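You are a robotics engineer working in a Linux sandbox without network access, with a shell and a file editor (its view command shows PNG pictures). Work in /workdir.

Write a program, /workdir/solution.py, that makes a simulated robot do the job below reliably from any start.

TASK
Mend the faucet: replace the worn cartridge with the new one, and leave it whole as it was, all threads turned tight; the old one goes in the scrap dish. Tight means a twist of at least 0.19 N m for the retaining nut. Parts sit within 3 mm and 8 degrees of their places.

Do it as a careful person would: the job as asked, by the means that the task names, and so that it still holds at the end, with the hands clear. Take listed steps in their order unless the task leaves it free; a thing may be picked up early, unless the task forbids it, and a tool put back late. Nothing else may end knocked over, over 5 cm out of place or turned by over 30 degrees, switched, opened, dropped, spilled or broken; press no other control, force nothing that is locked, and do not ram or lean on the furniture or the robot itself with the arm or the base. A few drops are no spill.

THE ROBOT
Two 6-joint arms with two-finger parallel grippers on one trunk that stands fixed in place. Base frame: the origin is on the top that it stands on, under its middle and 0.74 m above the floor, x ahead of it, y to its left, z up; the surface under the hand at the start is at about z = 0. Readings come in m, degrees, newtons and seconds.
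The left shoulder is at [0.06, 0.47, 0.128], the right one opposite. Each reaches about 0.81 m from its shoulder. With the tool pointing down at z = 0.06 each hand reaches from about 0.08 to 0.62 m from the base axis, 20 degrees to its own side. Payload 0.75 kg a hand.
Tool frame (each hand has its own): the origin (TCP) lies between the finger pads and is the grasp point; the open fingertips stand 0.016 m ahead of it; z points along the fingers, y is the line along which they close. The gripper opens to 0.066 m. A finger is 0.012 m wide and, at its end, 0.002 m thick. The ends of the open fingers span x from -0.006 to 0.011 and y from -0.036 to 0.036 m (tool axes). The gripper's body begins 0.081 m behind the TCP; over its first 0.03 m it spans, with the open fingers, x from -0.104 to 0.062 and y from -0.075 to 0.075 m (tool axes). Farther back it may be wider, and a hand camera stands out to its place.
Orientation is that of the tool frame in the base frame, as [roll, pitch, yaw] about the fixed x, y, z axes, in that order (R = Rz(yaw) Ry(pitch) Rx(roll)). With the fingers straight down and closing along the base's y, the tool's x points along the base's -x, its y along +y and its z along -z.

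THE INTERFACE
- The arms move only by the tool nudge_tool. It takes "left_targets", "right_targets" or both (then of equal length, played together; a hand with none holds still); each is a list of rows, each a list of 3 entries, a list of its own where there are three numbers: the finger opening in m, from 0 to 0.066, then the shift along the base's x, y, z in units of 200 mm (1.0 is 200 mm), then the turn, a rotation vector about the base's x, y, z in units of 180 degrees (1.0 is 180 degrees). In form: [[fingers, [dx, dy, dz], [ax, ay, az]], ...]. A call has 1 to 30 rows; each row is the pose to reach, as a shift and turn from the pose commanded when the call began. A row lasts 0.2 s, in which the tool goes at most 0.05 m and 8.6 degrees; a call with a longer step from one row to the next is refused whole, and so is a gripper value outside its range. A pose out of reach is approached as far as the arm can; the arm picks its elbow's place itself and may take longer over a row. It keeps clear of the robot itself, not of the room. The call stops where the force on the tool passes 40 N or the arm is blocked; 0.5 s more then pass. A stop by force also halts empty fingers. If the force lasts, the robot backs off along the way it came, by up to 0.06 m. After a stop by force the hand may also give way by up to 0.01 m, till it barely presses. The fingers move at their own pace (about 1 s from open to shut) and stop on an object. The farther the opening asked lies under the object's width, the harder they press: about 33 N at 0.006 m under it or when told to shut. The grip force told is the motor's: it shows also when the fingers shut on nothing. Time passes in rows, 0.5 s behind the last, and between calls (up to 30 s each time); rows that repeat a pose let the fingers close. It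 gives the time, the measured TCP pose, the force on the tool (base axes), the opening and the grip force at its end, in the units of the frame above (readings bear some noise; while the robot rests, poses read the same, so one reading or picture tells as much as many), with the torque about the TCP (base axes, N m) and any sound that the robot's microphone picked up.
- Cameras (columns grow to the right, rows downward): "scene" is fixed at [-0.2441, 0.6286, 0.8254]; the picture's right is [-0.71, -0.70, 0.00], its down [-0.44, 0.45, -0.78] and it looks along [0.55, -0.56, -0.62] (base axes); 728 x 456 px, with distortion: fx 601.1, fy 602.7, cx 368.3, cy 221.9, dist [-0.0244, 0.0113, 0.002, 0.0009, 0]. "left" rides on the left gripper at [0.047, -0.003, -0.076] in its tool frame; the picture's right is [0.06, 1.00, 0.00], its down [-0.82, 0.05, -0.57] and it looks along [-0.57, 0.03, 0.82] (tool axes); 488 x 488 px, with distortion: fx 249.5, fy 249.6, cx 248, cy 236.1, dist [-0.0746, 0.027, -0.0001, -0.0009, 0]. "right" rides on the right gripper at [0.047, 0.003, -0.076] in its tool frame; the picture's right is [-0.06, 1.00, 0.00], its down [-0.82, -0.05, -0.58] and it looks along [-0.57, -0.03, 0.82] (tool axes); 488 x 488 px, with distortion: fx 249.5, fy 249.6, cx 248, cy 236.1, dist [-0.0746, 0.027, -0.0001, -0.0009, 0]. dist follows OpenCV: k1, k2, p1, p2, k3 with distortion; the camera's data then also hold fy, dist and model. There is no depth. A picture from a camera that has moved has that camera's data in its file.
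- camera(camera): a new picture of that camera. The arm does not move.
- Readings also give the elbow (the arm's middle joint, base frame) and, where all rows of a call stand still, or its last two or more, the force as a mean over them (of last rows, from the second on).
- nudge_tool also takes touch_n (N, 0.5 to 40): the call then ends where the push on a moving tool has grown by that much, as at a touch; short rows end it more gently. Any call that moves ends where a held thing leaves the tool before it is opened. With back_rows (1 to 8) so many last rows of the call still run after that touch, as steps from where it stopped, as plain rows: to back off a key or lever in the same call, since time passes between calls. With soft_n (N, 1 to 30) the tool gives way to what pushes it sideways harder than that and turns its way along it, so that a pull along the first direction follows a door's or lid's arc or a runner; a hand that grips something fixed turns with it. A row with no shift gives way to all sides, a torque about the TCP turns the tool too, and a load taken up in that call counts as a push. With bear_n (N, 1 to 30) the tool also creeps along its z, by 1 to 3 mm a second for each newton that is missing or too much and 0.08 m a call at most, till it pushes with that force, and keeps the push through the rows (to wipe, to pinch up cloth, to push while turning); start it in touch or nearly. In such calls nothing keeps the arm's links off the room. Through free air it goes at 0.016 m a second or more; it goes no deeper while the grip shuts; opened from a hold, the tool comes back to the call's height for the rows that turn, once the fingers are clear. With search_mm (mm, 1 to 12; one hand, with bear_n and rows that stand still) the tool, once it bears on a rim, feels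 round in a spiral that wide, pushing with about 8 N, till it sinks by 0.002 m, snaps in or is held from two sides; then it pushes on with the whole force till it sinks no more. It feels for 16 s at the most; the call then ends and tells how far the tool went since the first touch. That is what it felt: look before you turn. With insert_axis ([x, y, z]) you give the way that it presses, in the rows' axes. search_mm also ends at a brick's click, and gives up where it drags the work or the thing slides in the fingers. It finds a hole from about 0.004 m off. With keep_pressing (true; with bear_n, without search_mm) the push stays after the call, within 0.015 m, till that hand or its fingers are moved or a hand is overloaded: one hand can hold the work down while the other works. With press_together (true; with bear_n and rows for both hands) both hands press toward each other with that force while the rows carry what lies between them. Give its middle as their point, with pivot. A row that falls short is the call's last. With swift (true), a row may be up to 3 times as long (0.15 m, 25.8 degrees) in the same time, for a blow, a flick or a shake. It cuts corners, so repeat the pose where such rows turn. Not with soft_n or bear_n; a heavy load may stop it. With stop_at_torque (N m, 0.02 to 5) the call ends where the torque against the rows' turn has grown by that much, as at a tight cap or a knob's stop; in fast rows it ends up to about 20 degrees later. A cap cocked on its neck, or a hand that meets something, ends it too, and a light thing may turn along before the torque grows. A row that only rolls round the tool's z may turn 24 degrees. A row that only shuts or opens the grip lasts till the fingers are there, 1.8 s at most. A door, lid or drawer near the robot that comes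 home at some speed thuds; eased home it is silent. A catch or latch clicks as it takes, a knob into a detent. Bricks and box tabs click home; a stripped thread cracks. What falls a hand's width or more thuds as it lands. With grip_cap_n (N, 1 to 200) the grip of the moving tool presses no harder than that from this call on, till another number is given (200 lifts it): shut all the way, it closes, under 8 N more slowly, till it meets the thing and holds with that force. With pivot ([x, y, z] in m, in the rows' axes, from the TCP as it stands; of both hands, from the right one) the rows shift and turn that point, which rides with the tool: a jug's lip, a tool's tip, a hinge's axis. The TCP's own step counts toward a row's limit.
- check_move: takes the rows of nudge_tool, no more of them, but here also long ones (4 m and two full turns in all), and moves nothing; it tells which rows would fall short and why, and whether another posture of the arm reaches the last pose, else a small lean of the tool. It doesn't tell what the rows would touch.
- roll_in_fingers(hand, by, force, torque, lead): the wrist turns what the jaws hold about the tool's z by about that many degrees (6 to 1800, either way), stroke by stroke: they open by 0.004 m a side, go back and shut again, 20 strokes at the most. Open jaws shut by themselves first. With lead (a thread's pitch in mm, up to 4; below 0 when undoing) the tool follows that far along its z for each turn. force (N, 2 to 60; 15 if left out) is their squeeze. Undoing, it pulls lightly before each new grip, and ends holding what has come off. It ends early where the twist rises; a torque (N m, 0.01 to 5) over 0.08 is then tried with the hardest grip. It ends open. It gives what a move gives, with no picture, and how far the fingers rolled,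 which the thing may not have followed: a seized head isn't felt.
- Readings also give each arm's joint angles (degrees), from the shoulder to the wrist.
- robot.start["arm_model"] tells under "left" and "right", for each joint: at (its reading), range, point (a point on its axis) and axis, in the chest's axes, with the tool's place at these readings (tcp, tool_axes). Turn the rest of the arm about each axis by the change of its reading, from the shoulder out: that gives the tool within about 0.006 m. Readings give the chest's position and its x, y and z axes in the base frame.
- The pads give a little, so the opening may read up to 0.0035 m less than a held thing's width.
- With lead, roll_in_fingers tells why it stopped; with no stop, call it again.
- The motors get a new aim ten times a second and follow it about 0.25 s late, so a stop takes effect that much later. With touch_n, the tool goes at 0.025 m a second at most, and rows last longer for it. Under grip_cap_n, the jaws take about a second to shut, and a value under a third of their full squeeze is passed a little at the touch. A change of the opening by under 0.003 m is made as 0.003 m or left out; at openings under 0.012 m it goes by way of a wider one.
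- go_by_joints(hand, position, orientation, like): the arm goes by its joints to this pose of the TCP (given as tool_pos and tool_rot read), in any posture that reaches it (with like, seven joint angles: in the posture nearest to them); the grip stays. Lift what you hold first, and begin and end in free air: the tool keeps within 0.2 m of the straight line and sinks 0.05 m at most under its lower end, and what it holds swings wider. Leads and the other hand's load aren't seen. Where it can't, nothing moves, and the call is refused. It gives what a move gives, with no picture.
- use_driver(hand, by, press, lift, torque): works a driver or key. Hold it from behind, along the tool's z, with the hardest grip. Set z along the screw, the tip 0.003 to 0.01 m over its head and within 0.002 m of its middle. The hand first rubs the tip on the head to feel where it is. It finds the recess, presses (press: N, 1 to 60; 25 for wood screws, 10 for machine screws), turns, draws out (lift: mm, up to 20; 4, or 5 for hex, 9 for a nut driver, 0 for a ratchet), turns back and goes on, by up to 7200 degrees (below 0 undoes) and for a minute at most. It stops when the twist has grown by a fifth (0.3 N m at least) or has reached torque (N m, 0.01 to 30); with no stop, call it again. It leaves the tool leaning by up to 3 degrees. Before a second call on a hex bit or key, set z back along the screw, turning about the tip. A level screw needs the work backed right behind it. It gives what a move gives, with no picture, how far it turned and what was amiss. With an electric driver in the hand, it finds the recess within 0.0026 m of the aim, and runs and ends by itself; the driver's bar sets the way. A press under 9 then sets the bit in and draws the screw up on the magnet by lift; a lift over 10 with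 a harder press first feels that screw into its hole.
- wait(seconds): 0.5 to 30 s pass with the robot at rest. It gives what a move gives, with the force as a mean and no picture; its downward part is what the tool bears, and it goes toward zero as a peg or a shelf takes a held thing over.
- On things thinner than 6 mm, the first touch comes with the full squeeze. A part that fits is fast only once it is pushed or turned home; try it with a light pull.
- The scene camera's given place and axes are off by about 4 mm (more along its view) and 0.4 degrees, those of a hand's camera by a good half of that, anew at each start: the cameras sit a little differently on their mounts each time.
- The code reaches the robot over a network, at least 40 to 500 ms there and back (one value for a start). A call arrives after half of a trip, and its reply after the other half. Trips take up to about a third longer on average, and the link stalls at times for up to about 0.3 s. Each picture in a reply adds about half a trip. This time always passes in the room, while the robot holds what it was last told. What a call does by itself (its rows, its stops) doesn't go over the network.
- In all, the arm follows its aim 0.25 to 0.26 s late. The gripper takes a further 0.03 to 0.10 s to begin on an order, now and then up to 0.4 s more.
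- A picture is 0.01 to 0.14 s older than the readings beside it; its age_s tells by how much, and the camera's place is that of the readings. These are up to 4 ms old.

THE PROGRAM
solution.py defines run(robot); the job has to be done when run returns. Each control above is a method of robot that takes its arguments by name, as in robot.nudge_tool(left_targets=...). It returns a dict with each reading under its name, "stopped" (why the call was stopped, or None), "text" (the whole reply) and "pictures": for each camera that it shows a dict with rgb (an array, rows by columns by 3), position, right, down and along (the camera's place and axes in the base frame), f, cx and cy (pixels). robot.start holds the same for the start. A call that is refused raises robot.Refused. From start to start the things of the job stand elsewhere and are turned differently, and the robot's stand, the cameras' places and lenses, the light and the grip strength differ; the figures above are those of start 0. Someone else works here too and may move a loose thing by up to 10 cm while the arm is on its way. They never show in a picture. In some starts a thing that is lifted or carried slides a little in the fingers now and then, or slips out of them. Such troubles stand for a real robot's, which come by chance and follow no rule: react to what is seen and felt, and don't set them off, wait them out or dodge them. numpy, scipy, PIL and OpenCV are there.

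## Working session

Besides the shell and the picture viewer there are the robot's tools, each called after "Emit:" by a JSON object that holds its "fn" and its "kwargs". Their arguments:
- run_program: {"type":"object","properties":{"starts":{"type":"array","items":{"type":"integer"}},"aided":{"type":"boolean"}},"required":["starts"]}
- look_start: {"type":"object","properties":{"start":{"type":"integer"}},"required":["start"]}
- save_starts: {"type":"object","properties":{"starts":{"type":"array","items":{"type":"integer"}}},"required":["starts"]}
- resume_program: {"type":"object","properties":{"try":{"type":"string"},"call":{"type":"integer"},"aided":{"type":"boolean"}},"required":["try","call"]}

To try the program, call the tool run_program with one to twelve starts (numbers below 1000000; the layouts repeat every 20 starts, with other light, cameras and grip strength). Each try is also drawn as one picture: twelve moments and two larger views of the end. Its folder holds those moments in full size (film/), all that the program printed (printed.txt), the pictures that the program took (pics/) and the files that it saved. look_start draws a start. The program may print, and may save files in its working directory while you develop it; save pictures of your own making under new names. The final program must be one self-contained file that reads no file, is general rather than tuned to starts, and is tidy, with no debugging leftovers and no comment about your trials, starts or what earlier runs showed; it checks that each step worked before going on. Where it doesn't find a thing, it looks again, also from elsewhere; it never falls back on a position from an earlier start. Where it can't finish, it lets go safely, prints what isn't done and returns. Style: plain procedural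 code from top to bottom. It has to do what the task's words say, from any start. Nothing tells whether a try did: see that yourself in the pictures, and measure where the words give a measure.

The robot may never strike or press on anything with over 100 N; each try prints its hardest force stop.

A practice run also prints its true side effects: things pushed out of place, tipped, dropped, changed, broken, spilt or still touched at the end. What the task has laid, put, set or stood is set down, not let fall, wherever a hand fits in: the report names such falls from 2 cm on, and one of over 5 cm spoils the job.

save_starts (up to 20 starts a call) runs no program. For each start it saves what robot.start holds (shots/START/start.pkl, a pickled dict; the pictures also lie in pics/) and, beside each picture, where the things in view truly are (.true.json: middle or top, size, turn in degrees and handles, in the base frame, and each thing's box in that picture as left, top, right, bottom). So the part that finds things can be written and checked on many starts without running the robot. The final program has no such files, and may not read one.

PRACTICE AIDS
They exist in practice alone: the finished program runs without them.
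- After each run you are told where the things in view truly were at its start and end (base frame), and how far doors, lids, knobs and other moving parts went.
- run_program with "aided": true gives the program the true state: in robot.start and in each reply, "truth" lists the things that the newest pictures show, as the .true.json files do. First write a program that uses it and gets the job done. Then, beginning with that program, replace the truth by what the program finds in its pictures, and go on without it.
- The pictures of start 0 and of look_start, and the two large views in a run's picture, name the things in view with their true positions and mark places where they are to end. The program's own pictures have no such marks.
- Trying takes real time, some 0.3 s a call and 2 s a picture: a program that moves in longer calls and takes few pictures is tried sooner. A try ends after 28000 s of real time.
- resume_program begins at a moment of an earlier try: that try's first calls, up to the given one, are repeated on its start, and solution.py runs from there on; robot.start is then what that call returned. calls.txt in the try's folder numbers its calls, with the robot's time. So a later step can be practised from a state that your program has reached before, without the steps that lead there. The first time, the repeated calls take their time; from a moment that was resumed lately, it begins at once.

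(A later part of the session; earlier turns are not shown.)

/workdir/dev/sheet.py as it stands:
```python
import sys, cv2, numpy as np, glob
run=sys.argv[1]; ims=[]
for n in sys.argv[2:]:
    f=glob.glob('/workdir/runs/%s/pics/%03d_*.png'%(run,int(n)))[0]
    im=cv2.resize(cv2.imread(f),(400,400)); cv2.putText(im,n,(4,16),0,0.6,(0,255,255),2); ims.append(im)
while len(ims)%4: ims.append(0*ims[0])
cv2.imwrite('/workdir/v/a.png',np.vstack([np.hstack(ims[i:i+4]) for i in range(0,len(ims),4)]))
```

View /workdir/v/b.png

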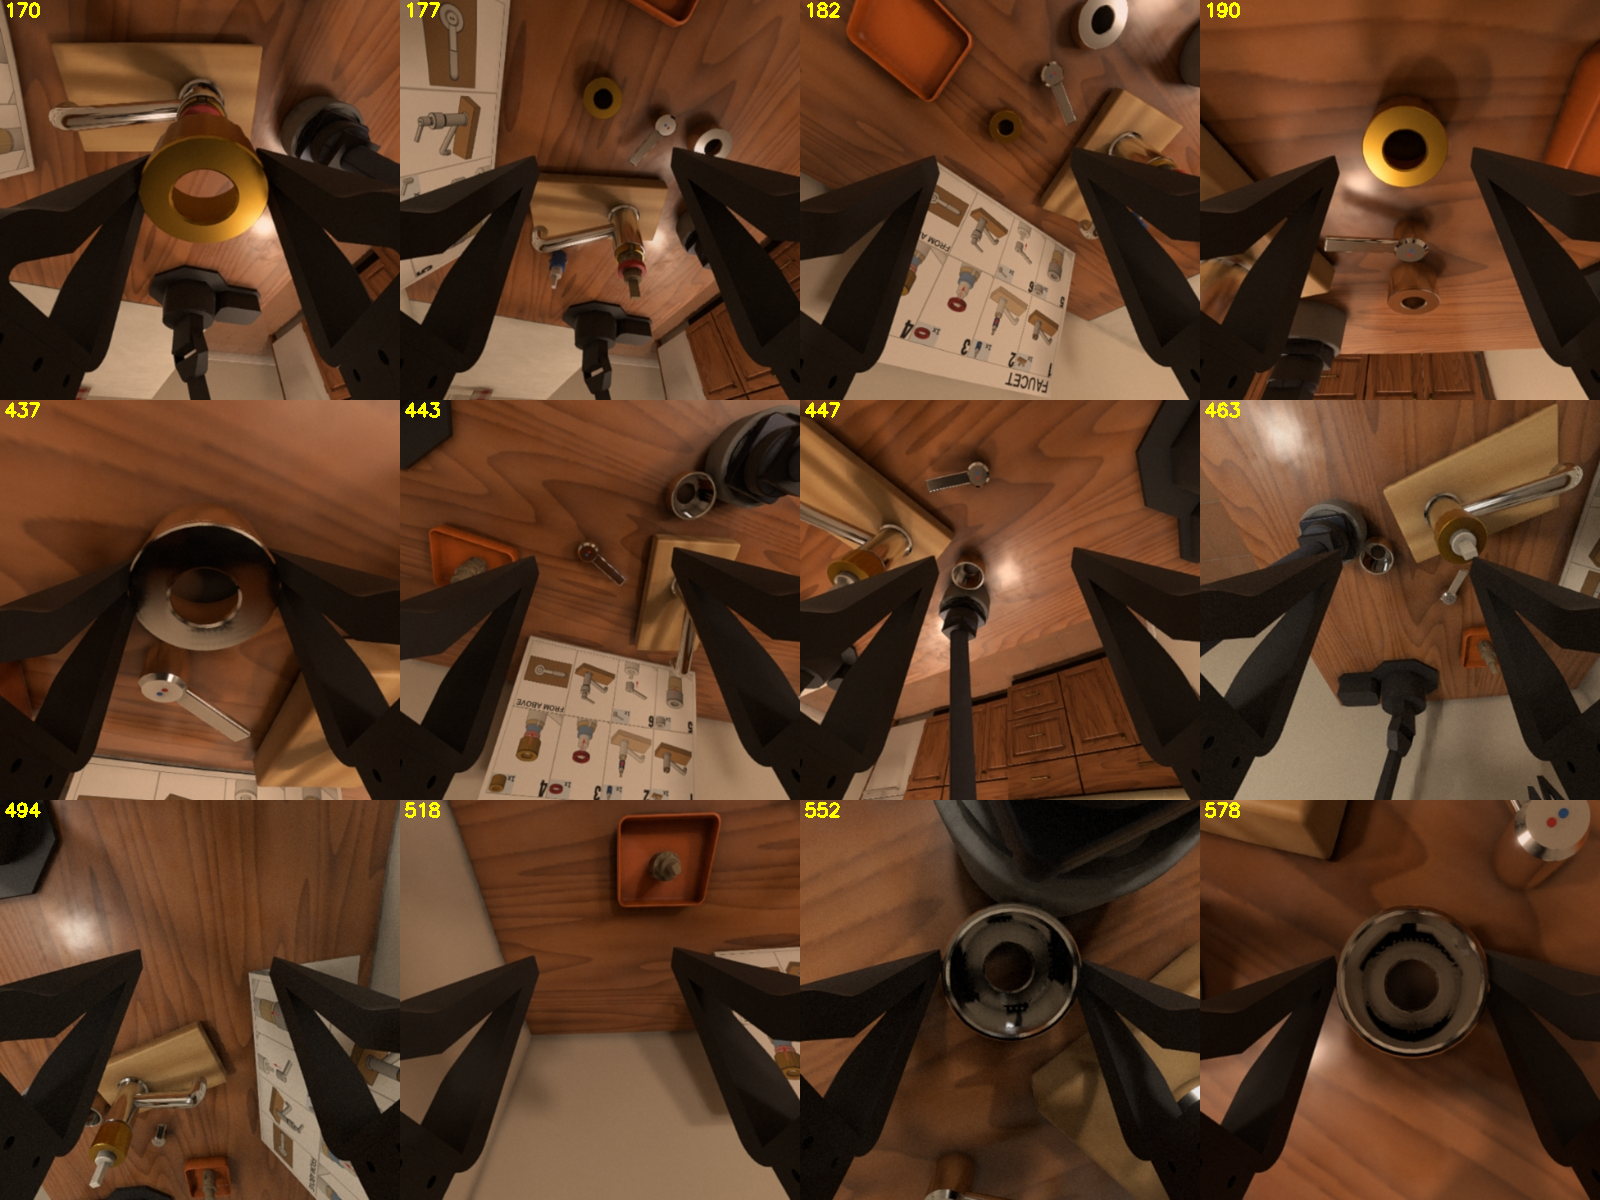

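View /workdir/v/a.png

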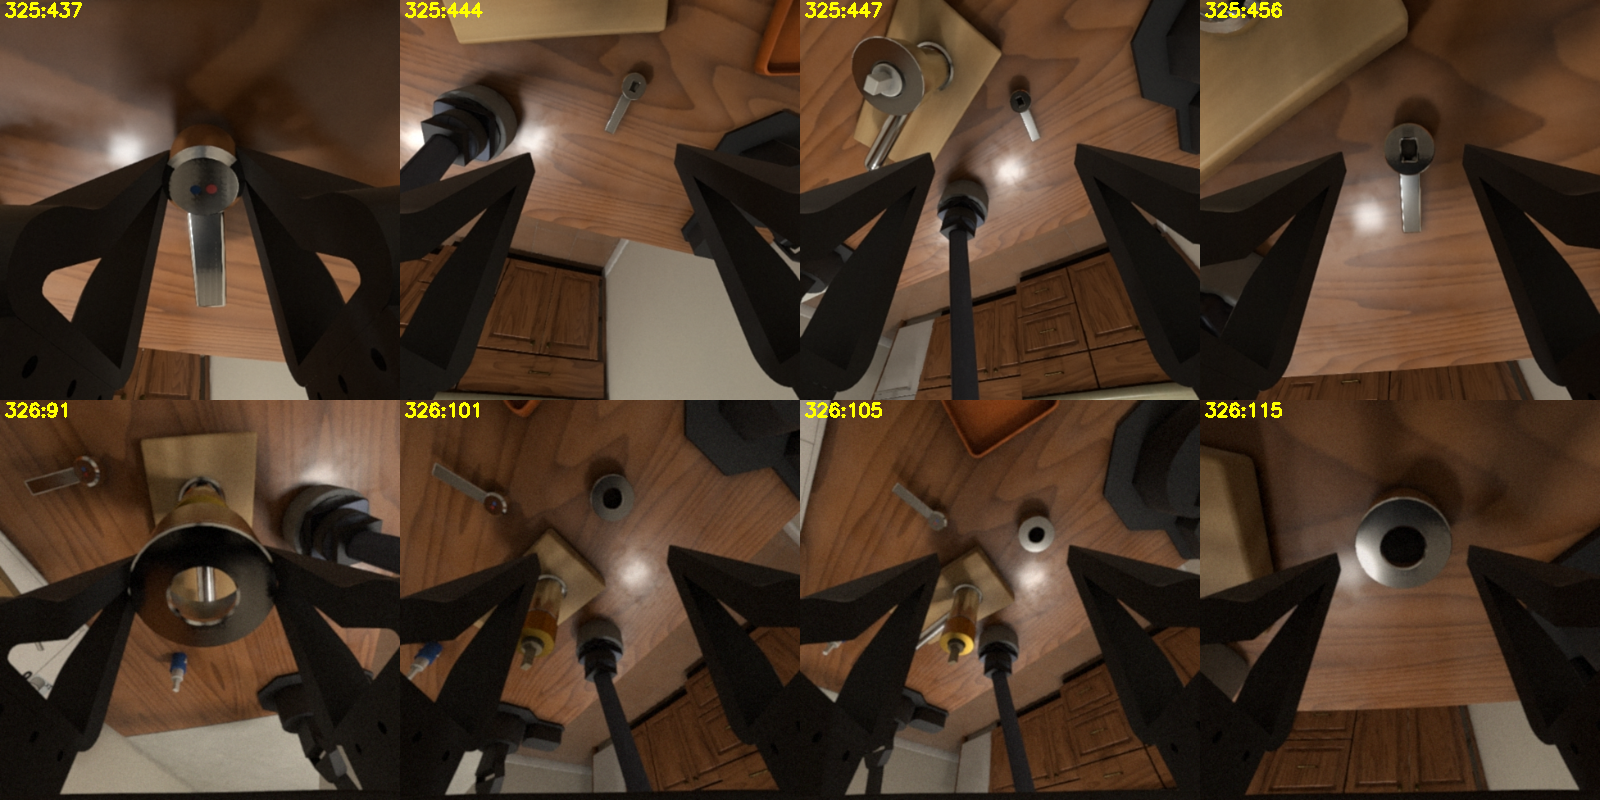

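View /workdir/v/c.png

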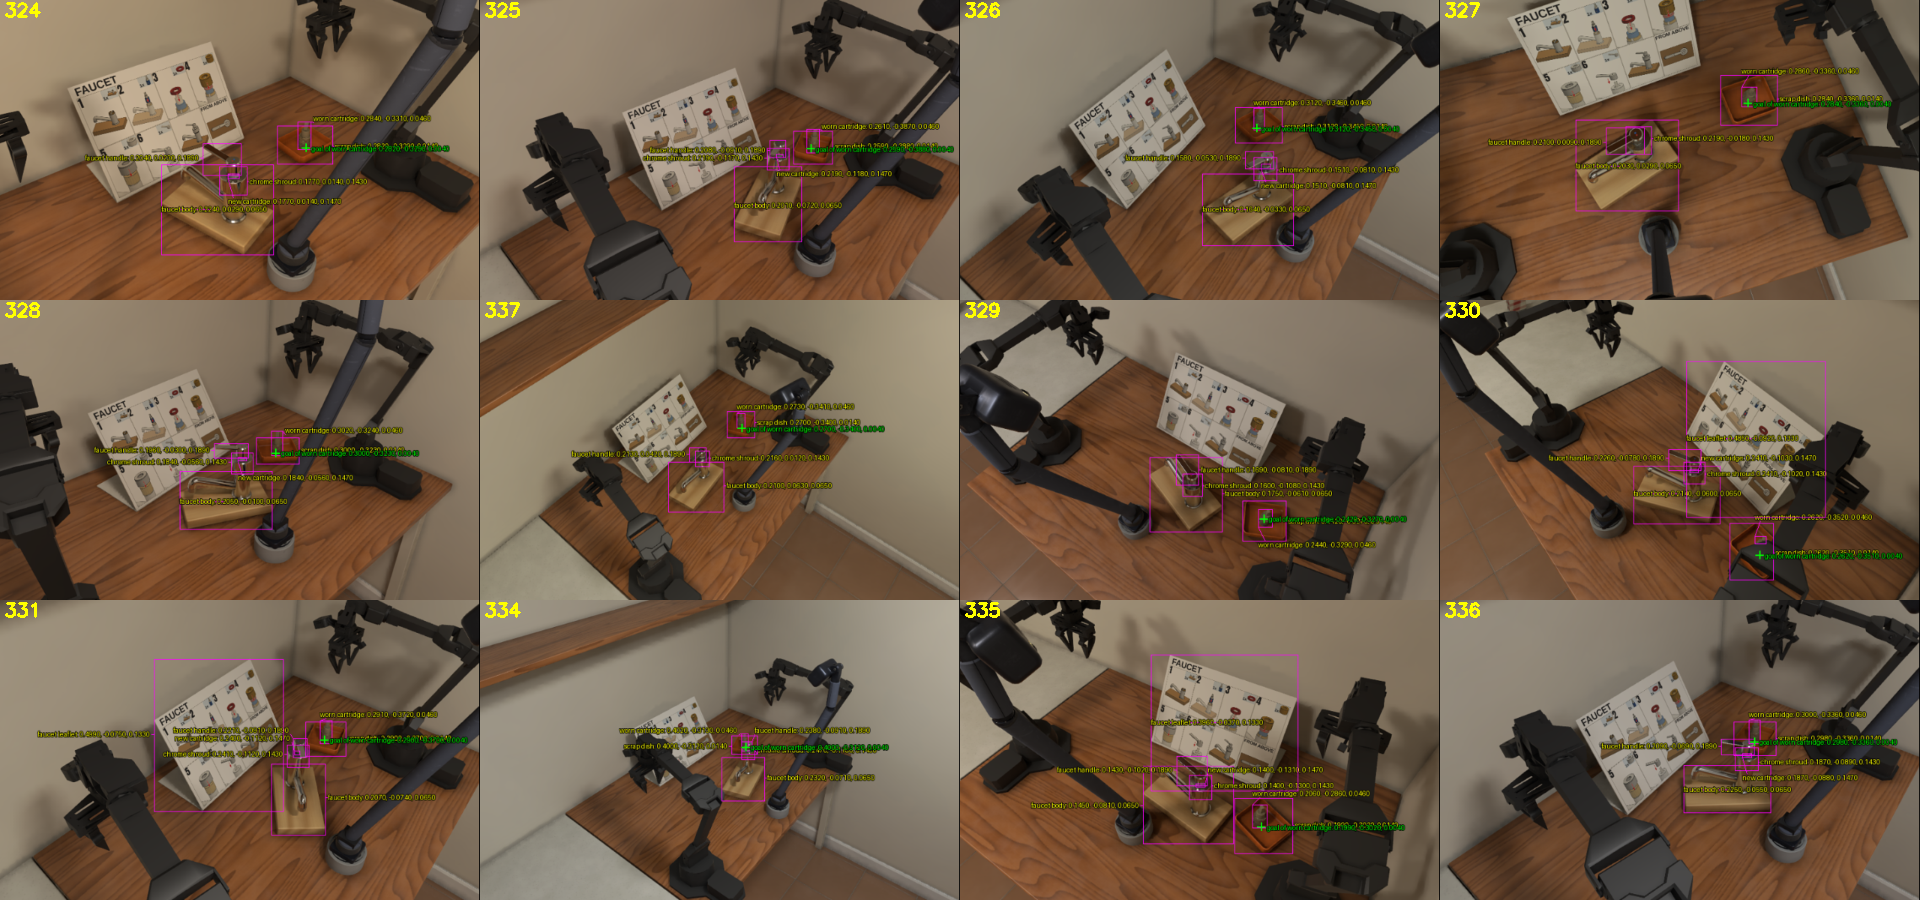

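```bash
cd /workdir; python dev/sheet.py 087_start334 220 227 230 242 246 265 485 487; cmp solution.py runs/087_start334/solution.py && cmp solution.py runs/086_start337/solution.py && echo same; grep -n "^import\|^from" solution.py; grep -n -i "open(\|pickle\|truth\|imread\|imwrite\|np.load\|np.save\|debug\|trial\|earlier run" solution.py; grep -n "print(" solution.py; python -m pyflakes solution.py 2>&1 | head
```

```text
same
7:import cv2
8:import numpy as np
9:from scipy.optimize import least_squares
10:from scipy.spatial.transform import Rotation
1104:        print("The %s catches on the way to its seat." % name)
1337:            print("Mishap: %s." % trouble)
1412:        print("The faucet is mended.")
1414:        print("Stopped, because %s. Not done: %s." % (trouble, ", ".join(step[0] for step in to_do)))
1420:            print("The %s hand stays where it is, because %s." % (arm["hand"], trouble))
python3.13: No module named pyflakes
```

View /workdir/v/a.png

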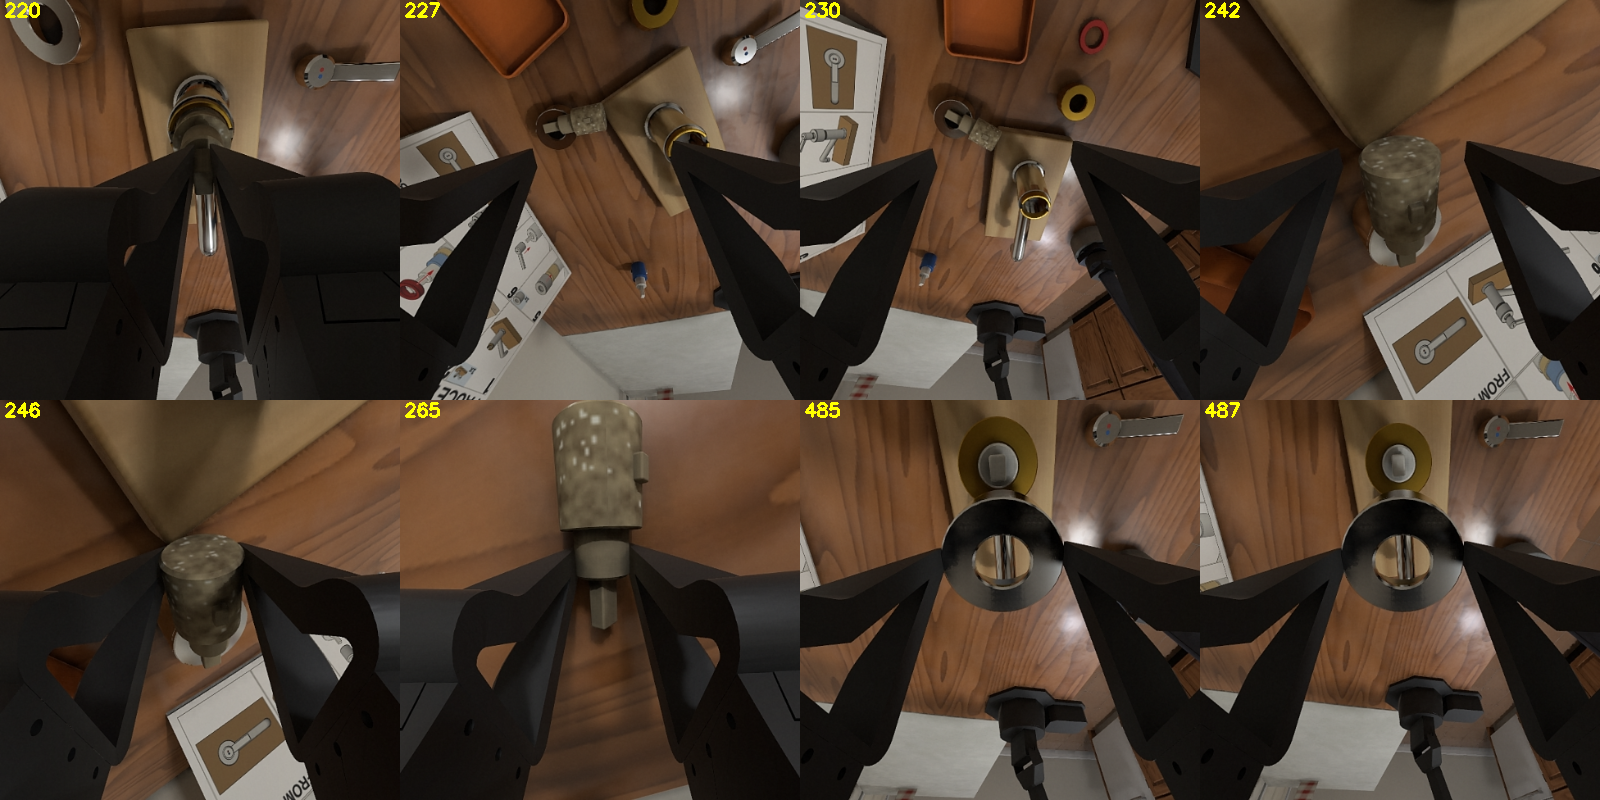

